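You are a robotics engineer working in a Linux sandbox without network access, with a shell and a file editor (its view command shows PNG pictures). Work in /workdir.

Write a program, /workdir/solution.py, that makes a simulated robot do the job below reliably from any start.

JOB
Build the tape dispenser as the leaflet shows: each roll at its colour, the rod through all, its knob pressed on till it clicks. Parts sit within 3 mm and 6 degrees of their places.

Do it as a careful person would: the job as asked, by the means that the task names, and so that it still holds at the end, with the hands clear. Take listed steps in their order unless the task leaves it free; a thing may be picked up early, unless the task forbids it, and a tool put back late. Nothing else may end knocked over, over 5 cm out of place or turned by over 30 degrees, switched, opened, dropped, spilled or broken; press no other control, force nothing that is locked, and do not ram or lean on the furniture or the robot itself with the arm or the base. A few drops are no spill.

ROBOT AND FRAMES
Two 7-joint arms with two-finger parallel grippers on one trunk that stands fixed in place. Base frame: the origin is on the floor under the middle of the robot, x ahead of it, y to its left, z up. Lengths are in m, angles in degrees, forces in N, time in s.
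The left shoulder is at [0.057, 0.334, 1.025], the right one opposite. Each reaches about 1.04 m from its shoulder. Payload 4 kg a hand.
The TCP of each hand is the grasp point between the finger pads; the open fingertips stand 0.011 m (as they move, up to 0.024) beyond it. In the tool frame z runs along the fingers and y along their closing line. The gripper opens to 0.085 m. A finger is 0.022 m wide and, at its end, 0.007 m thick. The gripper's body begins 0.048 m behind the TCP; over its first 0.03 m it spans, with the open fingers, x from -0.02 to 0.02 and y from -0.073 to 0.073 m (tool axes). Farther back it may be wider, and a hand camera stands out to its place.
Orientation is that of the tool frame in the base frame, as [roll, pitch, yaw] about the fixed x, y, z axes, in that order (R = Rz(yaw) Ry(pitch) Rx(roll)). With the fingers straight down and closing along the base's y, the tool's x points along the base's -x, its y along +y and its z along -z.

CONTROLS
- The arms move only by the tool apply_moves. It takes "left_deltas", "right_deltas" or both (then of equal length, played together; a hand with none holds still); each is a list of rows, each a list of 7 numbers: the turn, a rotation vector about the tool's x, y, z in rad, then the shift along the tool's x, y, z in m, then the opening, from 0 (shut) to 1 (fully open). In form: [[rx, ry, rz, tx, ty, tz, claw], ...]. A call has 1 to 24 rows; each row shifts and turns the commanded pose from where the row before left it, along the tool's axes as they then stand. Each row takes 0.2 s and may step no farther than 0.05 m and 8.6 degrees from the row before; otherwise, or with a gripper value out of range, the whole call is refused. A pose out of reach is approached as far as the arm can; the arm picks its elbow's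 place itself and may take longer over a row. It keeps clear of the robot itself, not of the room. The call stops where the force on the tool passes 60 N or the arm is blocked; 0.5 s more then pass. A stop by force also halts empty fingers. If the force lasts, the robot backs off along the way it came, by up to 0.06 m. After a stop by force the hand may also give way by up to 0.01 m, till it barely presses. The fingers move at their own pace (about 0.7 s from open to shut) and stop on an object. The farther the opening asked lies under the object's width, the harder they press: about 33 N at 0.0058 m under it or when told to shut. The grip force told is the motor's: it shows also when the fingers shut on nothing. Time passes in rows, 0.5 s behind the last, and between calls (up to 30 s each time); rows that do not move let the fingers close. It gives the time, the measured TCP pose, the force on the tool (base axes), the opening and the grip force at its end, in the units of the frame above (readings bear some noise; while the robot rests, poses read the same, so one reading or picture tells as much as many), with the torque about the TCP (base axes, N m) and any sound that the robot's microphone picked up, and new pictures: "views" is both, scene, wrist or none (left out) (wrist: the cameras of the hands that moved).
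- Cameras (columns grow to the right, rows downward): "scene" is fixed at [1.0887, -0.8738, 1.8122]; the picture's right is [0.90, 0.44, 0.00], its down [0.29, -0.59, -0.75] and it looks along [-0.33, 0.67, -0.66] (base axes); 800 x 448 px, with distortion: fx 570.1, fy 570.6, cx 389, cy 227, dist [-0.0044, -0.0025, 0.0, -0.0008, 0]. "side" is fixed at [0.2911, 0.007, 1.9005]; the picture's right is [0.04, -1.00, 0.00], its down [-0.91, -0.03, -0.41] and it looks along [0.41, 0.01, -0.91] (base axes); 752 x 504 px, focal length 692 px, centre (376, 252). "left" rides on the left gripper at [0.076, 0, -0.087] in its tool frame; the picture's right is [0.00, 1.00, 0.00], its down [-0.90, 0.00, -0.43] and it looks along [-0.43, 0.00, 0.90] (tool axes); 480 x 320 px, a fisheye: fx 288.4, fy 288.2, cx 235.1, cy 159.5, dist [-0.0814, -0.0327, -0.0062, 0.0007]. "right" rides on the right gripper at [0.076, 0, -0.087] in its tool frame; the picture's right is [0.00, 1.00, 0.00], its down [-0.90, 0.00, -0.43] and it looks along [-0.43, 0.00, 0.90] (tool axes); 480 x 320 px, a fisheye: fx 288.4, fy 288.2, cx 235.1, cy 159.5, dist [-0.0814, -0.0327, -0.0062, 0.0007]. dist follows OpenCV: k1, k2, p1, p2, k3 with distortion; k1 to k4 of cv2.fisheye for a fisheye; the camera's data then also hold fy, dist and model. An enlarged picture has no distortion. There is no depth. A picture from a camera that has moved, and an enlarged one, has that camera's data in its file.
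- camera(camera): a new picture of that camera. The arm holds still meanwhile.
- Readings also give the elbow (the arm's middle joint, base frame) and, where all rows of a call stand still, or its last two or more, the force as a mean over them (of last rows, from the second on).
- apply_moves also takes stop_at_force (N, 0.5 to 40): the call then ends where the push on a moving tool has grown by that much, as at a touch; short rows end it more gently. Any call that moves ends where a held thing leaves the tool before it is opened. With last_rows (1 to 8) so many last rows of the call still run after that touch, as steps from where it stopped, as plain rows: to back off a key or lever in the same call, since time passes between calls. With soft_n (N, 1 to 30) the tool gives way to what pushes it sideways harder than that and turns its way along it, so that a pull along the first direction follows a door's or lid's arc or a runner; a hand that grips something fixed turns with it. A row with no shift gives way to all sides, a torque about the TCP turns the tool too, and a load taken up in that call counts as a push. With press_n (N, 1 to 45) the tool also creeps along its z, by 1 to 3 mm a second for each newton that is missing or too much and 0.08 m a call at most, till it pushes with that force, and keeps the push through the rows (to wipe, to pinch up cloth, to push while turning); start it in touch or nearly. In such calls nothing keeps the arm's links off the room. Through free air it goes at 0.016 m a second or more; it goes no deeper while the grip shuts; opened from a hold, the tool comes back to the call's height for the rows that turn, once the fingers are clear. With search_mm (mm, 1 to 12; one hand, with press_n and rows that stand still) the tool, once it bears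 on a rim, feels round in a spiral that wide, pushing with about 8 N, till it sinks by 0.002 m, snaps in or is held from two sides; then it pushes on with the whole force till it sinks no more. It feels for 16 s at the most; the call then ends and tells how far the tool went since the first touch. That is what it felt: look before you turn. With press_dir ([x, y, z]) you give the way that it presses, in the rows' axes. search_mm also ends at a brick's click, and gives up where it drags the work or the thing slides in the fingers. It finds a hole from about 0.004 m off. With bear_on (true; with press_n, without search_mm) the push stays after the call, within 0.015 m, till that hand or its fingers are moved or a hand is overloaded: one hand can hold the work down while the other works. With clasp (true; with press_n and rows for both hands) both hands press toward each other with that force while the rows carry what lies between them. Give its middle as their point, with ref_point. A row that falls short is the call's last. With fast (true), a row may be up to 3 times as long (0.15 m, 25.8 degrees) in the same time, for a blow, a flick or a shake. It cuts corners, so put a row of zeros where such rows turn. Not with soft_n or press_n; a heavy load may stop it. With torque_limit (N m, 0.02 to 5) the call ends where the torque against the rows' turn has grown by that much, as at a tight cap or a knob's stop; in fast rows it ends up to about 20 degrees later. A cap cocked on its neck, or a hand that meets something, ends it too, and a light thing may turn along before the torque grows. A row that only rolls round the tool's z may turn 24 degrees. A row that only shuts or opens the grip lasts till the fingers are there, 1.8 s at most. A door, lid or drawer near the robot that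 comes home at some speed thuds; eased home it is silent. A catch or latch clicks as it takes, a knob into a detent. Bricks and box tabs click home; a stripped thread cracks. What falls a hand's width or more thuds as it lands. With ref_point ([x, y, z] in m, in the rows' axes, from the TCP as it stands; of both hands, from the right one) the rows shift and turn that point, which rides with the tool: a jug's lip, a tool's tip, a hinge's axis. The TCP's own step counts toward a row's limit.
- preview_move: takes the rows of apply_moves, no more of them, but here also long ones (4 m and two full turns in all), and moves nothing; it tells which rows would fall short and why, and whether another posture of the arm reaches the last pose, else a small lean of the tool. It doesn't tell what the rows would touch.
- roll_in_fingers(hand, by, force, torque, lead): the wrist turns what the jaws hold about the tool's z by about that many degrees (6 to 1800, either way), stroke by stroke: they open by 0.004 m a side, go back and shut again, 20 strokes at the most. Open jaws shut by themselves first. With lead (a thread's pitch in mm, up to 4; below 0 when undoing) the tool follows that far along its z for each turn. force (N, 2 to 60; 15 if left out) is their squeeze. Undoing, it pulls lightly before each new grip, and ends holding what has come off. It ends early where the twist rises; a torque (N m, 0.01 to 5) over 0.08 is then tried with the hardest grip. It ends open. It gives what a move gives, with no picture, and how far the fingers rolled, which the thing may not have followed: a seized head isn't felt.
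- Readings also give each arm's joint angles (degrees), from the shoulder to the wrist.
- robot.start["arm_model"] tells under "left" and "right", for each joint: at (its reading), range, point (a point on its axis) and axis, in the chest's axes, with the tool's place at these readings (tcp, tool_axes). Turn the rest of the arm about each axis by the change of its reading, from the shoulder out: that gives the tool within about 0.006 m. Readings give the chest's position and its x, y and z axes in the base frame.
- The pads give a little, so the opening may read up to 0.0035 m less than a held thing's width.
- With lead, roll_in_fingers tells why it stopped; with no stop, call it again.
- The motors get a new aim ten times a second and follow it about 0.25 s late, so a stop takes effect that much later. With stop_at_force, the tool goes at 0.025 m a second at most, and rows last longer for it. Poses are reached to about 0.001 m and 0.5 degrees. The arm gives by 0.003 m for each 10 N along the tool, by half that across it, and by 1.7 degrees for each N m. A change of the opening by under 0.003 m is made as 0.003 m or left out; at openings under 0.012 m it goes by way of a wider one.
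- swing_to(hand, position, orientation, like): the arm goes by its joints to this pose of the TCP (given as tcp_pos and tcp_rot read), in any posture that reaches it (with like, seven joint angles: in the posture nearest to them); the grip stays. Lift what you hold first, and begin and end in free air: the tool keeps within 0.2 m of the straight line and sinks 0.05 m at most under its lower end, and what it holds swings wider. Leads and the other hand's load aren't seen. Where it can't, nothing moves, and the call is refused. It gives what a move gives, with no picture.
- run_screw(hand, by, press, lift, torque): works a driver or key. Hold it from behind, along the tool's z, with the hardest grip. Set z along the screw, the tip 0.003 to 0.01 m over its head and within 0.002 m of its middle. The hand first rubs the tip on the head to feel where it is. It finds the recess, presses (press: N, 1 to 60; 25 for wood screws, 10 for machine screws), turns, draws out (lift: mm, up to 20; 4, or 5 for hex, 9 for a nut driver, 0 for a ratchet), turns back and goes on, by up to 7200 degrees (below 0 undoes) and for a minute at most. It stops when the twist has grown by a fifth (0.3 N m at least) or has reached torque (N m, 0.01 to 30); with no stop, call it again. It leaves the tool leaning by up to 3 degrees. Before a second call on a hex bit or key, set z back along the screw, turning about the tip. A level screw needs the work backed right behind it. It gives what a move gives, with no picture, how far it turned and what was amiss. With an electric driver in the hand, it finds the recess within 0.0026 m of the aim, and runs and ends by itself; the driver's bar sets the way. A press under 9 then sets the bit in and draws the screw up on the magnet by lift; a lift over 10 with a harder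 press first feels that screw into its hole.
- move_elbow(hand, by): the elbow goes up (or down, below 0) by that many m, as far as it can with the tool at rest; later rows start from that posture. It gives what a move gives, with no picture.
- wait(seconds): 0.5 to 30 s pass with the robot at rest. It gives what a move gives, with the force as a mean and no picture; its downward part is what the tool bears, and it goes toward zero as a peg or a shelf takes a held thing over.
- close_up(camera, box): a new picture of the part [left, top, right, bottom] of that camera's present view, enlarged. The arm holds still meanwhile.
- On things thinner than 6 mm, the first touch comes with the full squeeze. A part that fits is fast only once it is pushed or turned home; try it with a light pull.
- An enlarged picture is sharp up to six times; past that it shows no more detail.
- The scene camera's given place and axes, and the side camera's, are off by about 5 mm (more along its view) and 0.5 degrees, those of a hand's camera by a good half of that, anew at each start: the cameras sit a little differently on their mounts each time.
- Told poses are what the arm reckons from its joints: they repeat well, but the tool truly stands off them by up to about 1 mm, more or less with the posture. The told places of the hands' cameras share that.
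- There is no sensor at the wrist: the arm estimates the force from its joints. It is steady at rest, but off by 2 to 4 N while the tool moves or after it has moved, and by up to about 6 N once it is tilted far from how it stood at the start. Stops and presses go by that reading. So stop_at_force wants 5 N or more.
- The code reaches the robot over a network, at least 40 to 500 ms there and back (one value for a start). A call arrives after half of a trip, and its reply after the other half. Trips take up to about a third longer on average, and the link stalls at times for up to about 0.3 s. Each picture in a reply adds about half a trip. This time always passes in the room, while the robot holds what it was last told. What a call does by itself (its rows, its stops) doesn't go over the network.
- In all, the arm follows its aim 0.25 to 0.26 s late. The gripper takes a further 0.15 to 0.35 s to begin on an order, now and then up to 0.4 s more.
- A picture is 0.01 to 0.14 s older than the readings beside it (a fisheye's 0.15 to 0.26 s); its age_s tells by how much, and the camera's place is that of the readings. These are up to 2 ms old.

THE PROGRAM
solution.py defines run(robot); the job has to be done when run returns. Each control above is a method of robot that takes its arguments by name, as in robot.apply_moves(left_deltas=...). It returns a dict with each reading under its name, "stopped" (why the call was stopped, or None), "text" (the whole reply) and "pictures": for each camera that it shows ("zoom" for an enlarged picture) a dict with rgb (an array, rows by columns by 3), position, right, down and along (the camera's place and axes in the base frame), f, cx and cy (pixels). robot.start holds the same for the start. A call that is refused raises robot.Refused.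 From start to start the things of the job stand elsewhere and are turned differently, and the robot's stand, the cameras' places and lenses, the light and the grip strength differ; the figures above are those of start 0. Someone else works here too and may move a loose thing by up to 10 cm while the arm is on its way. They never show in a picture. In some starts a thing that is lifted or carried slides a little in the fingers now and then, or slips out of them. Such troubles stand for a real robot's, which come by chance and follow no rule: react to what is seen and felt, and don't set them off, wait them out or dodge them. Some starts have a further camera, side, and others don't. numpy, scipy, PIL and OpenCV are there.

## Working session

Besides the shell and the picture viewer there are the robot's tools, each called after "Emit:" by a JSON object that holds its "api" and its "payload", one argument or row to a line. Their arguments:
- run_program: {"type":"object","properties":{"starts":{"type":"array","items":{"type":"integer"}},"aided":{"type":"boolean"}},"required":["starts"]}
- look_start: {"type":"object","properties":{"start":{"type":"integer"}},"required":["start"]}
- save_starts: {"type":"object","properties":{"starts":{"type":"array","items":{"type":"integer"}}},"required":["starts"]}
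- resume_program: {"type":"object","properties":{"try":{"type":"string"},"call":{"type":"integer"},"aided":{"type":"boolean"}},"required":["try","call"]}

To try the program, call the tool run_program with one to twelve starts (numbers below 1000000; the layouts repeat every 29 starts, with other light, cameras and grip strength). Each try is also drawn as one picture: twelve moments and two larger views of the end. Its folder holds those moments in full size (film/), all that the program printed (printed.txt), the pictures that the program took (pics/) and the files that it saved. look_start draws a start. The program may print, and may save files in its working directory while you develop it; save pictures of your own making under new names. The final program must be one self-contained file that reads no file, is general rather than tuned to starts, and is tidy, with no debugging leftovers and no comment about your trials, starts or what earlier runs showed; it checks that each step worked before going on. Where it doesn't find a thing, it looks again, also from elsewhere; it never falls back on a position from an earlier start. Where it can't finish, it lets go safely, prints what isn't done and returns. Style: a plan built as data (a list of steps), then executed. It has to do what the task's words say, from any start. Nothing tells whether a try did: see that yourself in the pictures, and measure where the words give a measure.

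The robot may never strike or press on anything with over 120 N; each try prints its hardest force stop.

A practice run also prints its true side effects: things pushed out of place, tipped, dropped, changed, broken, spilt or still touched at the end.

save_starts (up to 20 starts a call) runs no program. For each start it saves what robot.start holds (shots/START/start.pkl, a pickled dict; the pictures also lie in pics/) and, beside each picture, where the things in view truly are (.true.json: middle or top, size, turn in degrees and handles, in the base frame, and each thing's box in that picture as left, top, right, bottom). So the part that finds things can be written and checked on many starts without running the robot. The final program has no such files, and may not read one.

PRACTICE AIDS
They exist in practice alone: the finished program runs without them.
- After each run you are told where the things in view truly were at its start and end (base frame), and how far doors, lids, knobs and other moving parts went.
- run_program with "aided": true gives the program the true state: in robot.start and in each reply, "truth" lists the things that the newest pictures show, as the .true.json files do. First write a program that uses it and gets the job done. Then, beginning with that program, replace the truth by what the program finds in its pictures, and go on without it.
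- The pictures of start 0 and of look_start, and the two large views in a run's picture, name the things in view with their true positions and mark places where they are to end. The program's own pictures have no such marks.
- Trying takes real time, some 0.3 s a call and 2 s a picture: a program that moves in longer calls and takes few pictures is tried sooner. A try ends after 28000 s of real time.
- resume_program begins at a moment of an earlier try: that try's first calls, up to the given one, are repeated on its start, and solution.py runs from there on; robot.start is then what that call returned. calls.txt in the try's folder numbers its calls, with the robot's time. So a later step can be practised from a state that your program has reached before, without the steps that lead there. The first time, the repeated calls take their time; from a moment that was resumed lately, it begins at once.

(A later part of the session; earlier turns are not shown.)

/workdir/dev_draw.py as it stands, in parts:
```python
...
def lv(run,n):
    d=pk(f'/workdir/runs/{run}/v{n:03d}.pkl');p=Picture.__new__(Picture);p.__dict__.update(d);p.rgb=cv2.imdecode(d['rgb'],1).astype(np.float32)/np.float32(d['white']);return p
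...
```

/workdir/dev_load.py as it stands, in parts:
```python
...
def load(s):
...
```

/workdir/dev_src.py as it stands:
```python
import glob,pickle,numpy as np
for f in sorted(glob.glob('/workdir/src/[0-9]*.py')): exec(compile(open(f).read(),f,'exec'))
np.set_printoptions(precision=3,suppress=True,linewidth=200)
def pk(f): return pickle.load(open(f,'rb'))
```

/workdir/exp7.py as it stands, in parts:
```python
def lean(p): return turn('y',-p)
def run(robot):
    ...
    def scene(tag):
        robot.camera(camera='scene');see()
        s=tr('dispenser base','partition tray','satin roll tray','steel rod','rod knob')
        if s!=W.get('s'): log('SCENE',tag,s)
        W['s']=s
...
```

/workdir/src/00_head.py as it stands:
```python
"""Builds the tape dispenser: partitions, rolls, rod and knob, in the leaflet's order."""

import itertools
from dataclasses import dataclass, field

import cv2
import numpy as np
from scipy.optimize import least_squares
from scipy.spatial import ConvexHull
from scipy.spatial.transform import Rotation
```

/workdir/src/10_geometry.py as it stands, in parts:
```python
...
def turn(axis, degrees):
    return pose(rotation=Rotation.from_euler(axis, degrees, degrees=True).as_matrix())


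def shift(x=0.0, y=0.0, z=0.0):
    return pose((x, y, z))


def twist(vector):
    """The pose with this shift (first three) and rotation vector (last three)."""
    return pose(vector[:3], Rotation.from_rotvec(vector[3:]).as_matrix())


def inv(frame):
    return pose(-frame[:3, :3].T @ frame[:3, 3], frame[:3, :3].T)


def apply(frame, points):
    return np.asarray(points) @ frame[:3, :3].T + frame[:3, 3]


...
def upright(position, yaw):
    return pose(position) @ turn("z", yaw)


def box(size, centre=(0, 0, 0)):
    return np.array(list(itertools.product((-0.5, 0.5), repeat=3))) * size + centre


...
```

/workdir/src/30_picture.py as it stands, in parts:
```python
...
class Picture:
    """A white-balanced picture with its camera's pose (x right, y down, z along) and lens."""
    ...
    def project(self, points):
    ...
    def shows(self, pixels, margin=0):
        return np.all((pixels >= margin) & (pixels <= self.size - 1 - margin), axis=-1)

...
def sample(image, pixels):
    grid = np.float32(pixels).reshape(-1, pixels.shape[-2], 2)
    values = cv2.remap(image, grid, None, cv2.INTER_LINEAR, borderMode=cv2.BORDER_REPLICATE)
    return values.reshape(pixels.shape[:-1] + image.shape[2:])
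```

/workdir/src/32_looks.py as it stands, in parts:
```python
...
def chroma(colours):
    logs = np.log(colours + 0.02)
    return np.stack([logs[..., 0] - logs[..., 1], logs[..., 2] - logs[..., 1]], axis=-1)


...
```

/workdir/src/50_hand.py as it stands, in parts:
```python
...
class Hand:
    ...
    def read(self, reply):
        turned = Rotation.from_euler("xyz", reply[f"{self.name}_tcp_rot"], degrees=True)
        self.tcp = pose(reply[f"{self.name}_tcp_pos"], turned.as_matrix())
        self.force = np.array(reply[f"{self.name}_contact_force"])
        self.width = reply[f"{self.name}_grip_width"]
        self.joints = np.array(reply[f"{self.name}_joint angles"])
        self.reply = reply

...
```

View /workdir/tmp/a.png

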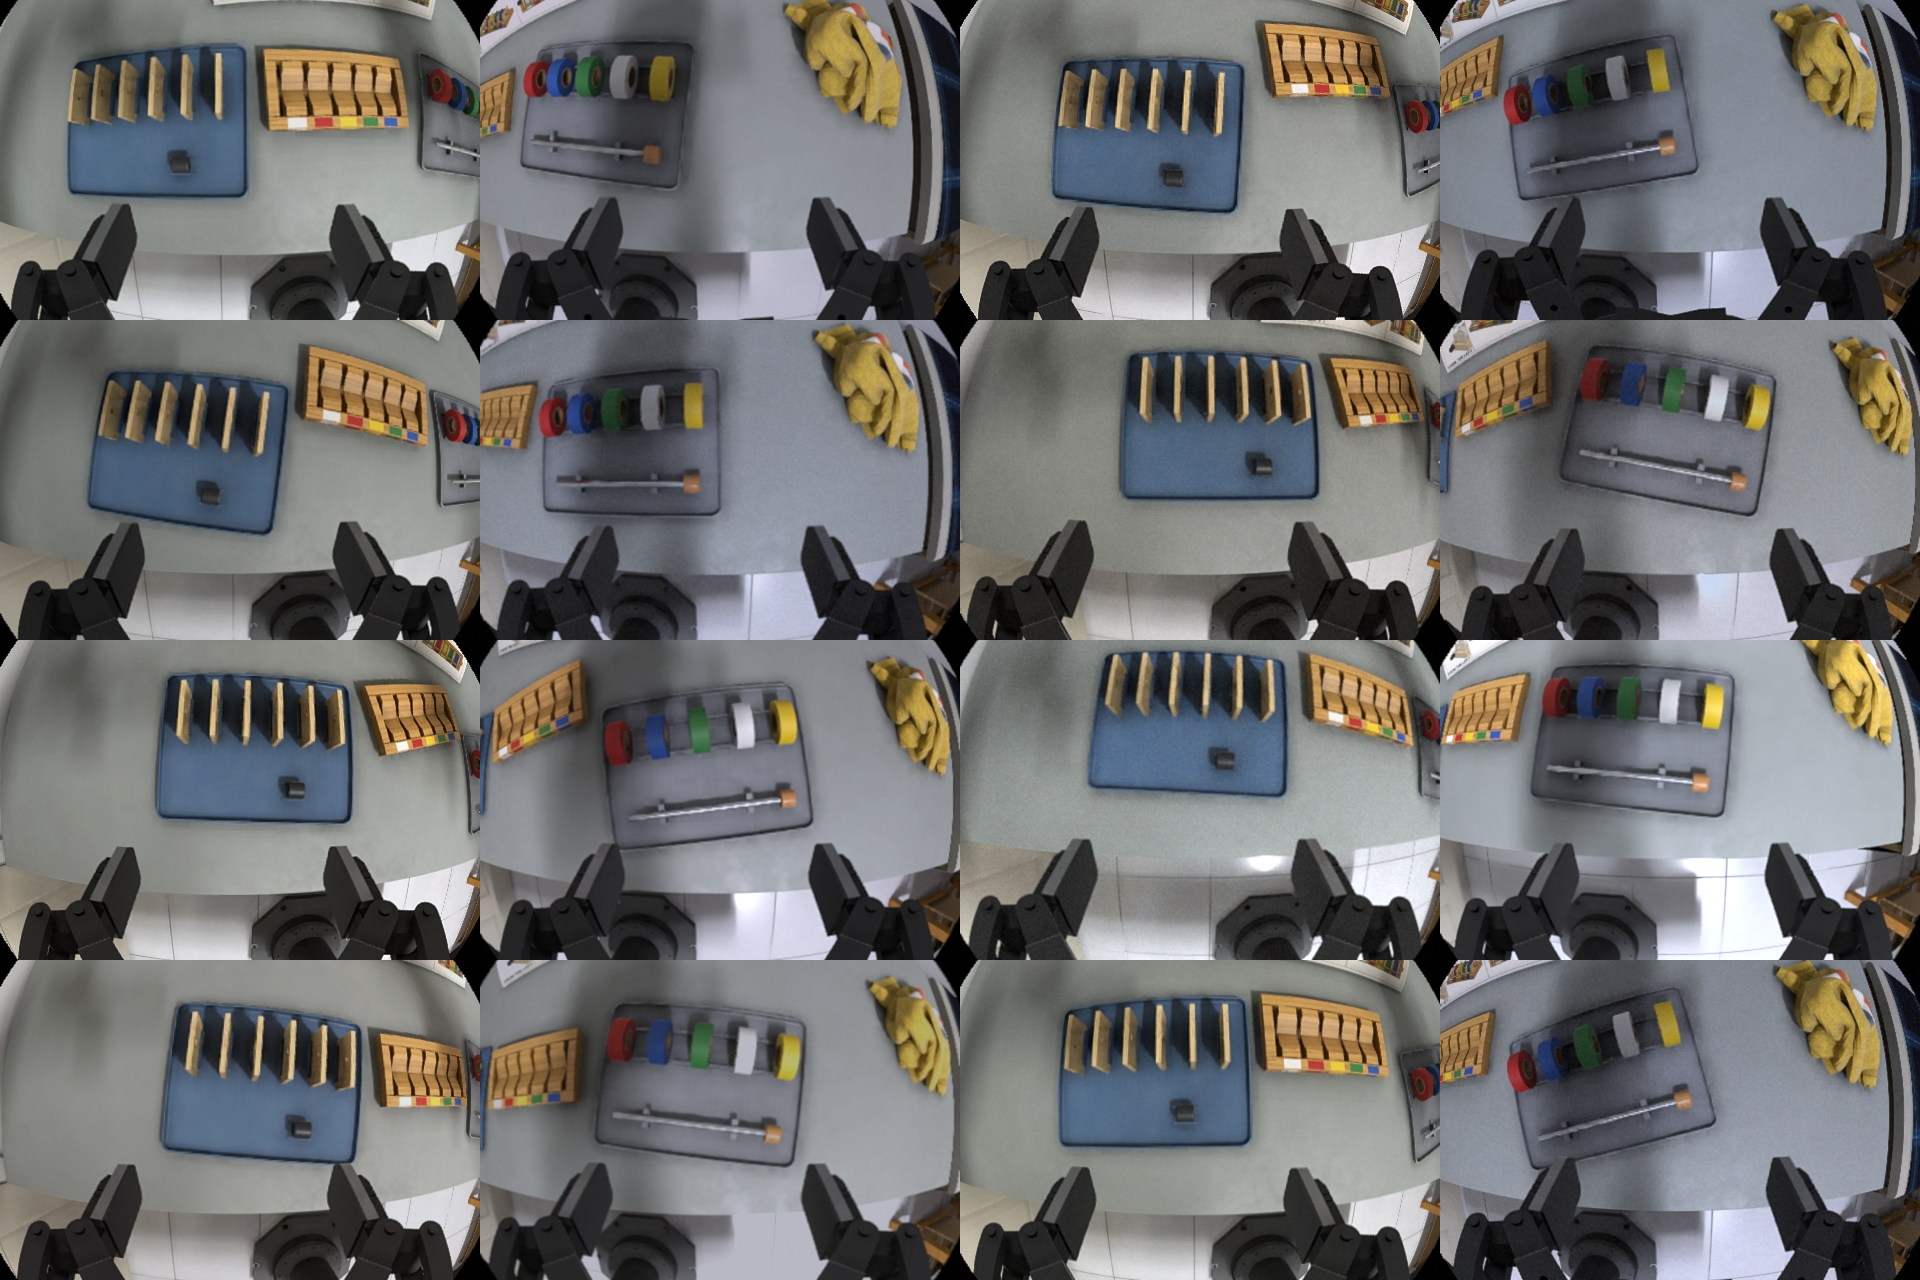

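```bash
cd /workdir && cat >> dev_draw.py <<'E'
def tframe(t):
    n=t['name']
    if n=='steel rod': return upright(t['centre'],t['yaw']-180)@shift(0,-0.087,0)
    if n=='rod knob': return upright(t['centre'],t['yaw'])
    if n=='dispenser base' or 'tray' in n: return upright((*t['centre'][:2],0.74),t['yaw']+90)
    return upright(t['centre'],(t['yaw']+180)%180-90)
def table_white(rgb):
    px=rgb[20:240:2,::2].reshape(-1,3).astype(np.float32);w=np.median(px,axis=0)
    for width in (0.15,0.1,0.06,0.04,0.04):
        w=np.median(px[np.linalg.norm(chroma(px/w),axis=1)<width],axis=0)
    return w
E
cat > t_col.py <<'E'
from dev_draw import *
import collections
st=collections.defaultdict(list)
for s in range(1,9):
    for n in (3,6):
        p=lv(f'013_start{s}',n);rgb=p.rgb*np.float32(p.white);w=table_white(rgb);p.rgb=rgb/w
        rolls=sorted([t for t in p.truth if t['name']=='satin roll'],key=lambda t:-t['centre'][1])
        for t in p.truth:
            F=tframe(t);nm=t['name'];g=np.random.rand(300,3)-.5
            if nm=='satin roll':
                if n==3 or len(rolls)<5: continue
                nm='rbgwy'[rolls.index(t)];a=g[:,0]*2.4;P=np.c_[.028*np.sin(a),g[:,1]*.012,.028*np.cos(a)]
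            elif nm=='partition': P=g*(0.06,0.002,0.03)+(0,0,.01)
            elif nm=='rod knob': P=g*0.014
            elif nm=='steel rod': P=g*0.012-(0,.01,0)
            elif nm=='dispenser base': P=g*(0.02,0.19,0)+(0.04,0,.024)
            elif 'tray' in nm: P=g*(0.06,0.2,0)+(-0.03,0,0.004)
            else: continue
            px=p.project(apply(F,P))
            if not p.shows(px,10).all(): continue
            c=sample(p.rgb,px);st[nm].append(np.r_[np.median(chroma(c),0),np.percentile(np.linalg.norm(chroma(c)-np.median(chroma(c),0),axis=1),80),np.percentile(c.mean(1),(15,85))])
for k,v in st.items(): v=np.array(v);print(k,len(v),'mean',v.mean(0).round(2),'min',v.min(0).round(2),'max',v.max(0).round(2))
E
python3 t_col.py
```

```text
dispenser base 12 mean [ 0.29 -0.5   0.08  0.75  1.04] min [ 0.27 -0.52  0.05  0.61  0.94] max [ 0.32 -0.47  0.11  0.91  1.16]
partition 48 mean [ 0.18 -0.3   0.05  0.79  1.16] min [ 0.12 -0.4   0.02  0.43  0.68] max [ 0.25 -0.24  0.15  1.27  1.41]
rod knob 8 mean [0.02 0.06 0.03 0.34 0.59] min [0.01 0.05 0.02 0.32 0.48] max [0.03 0.06 0.04 0.36 0.74]
partition tray 8 mean [-0.21  0.26  0.03  0.69  0.79] min [-0.23  0.24  0.02  0.64  0.75] max [-0.19  0.27  0.04  0.76  0.85]
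w 8 mean [0.03 0.01 0.02 0.92 1.16] min [ 0.02 -0.01  0.01  0.77  0.85] max [0.04 0.03 0.03 1.14 1.59]
r 8 mean [ 1.09 -0.04  0.21  0.42  0.54] min [ 1.02 -0.06  0.08  0.32  0.39] max [ 1.12 -0.02  0.38  0.54  0.65]
y 8 mean [ 0.17 -1.1   0.27  0.72  0.99] min [ 0.08 -1.21  0.08  0.51  0.66] max [ 0.21 -0.97  0.33  0.88  1.17]
g 8 mean [-0.53 -0.5   0.12  0.35  0.49] min [-0.57 -0.52  0.07  0.28  0.37] max [-0.49 -0.47  0.15  0.46  0.65]
b 8 mean [-0.36  0.56  0.11  0.43  0.53] min [-0.41  0.52  0.07  0.32  0.43] max [-0.32  0.59  0.17  0.55  0.72]
steel rod 8 mean [ 0.31 -0.34  0.13  0.82  1.08] min [ 0.25 -0.4   0.03  0.55  0.59] max [ 0.36 -0.3   0.16  0.96  1.22]
satin roll tray 8 mean [0.01 0.04 0.02 0.49 0.87] min [-0.    0.03  0.01  0.42  0.74] max [0.02 0.06 0.03 0.66 0.98]
```

```bash
cd /workdir && cp -r src src_old && python3 - <<'E'
s=open('src/10_geometry.py').read()
i=s.index('def box(')
s=s[:i]+'''class Solid:
    """A convex solid."""

    def __init__(self, vertices, planes=None):
        self.vertices = vertices
        self.planes = np.unique(ConvexHull(vertices).equations.round(6), axis=0) if planes is None else planes

    def at(self, frame):
        return Solid(apply(frame, self.vertices), self.planes @ inv(frame))

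    def distance(self, points):
        return (points @ self.planes[:, :3].T + self.planes[:, 3]).max(-1)

    def hides(self, points, eye, grown=0.0):
        """Which points lie in or behind the solid, as seen from the eye."""
        near = self.planes[:, :3] @ eye + self.planes[:, 3] - grown
        far = points @ self.planes[:, :3].T + self.planes[:, 3] - grown
        with np.errstate(divide="ignore", invalid="ignore"):
            cut = near / (near - far)
        enter = np.where((near > 0) & (far <= 0), cut, 0).max(1)
        leave = np.where((near <= 0) & (far > 0), cut, 1).min(1)
        return ~((near > 0) & (far > 0)).any(1) & (enter < leave)

    @functools.cached_property
    def creases(self):
        """Points along the edges, each with the normals of its two faces and its stretch of the edge."""
        hull = ConvexHull(self.vertices)
        spacing = np.ptp(self.vertices, axis=0).max() / 10
        found = []
        for face, corners in enumerate(hull.simplices):
            for corner, neighbour in enumerate(hull.neighbors[face]):
                normals = hull.equations[[face, neighbour], :3]
                if face < neighbour and normals[0] @ normals[1] < 0.999:
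                    start, end = self.vertices[np.delete(corners, corner)]
                    count = max(round(np.linalg.norm(end - start) / spacing), 1)
                    way = (end - start) / count
                    found += [(start + way * (i + 0.5), *normals, way) for i in range(count)]
        return np.array(found).swapaxes(0, 1)


def box(size, centre=(0, 0, 0)):
    return Solid(np.array(list(itertools.product((-0.5, 0.5), repeat=3))) * size + centre)


def lathe(*profile, sides=40):
    """A body of revolution about y, from (y, radius) pairs."""
    angles = np.linspace(0, 2 * np.pi, sides, endpoint=False)
    return Solid(np.vstack([np.c_[r * np.cos(angles), np.full(sides, y), r * np.sin(angles)] for y, r in profile]))


'''
s=s.replace('''def twist(vector):''','''def lean(degrees):
    """Tips downward fingers forward."""
    return turn("y", -degrees)


def twist(vector):''')
open('src/10_geometry.py','w').write(s)
s=open('src/00_head.py').read().replace('import itertools','import functools\nimport itertools')
open('src/00_head.py','w').write(s)
E
cat > t_ov.py <<'E'
from dev_src import *
E
python3 - <<'E'
import numpy as np,cv2,pickle
for f in ('00_head','10_geometry','20_parts','30_picture'): exec(open(f'/workdir/src/{f}.py').read())
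def lv(run,n):
    d=pickle.load(open(f'/workdir/runs/{run}/v{n:03d}.pkl','rb'));p=Picture.__new__(Picture);p.__dict__.update(d);p.rgb=cv2.imdecode(d['rgb'],1);return p
def wire(p,solids,up=2):
    im=cv2.resize(np.clip(p.rgb[...,::-1]*1.5,0,255).astype(np.uint8),None,fx=up,fy=up,interpolation=cv2.INTER_CUBIC)
    for s in solids:
        pts,_,_,w=s.creases
        for a,b in zip(p.project(pts-w/2),p.project(pts+w/2)): cv2.line(im,tuple(np.int32((a+.5)*up*16)),tuple(np.int32((b+.5)*up*16)),(0,255,255),1,cv2.LINE_AA,4)
    return im
def tip(w): return 0.011+0.057*(np.sqrt(1-(w/0.114-0.095)**2)-0.759)
def gripper(w):
    t=tip(w);h=w/2;out=[]
    for s in(1,-1):
        out+=[box((0.022,0.007,0.038),(0,s*(h+0.0035),t-0.019)),box((0.016,0.009,0.03),(0,s*(h+0.0115),t-0.023)),box((0.039,0.034,t+0.012),(0,s*(h+0.017),(t-0.084)/2))]
    return out
def T(p,n): t=[t for t in p.truth if t['name']==n][0];return upright((*t['centre'][:2],0.74),t['yaw']+90)
def rim(l,h): return [box((0.2,0.004,h),(0,s*(l/2-.002),h/2)) for s in(1,-1)]+[box((0.004,l,h),(s*0.098,0,h/2)) for s in(1,-1)]
ims=[]
p=lv('009_start0',31);F=T(p,'partition tray')
ims.append(wire(p,[s.at(F) for s in rim(0.26,0.016)+[box((0.052,0.013,0.012),(0.035,0.038*(i-2.5)-0.001,0.01)) for i in range(6)]+[box((0.023,0.03,0.004),(-0.057,-0.047,0.006))]]+[s.at(p.tcp) for s in gripper(p.width)]))
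p=lv('009_start0',8);F=T(p,'satin roll tray')
fx=[s.at(F) for s in rim(0.27,0.019)+[box((0.004,0.226,0.006),(0.039+s*0.0205,0,0.007)) for s in(1,-1)]+[box((0.024,0.008,0.02),(-0.056,s*0.055,0.014)) for s in(1,-1)]]
ims.append(wire(p,fx));ims.append(wire(lv('007_start0',53),fx,4/3)[:640,:640]);p=lv('013_start8',3);ims.append(wire(p,[s.at(p.tcp) for s in gripper(p.width)]))
ims=[cv2.copyMakeBorder(i,0,0,0,960-i.shape[1],0) for i in ims]
cv2.imwrite('/workdir/tmp/a.png',np.vstack([np.hstack(ims[:2]),np.hstack(ims[2:])]))
E
```

```text
(no output)
```

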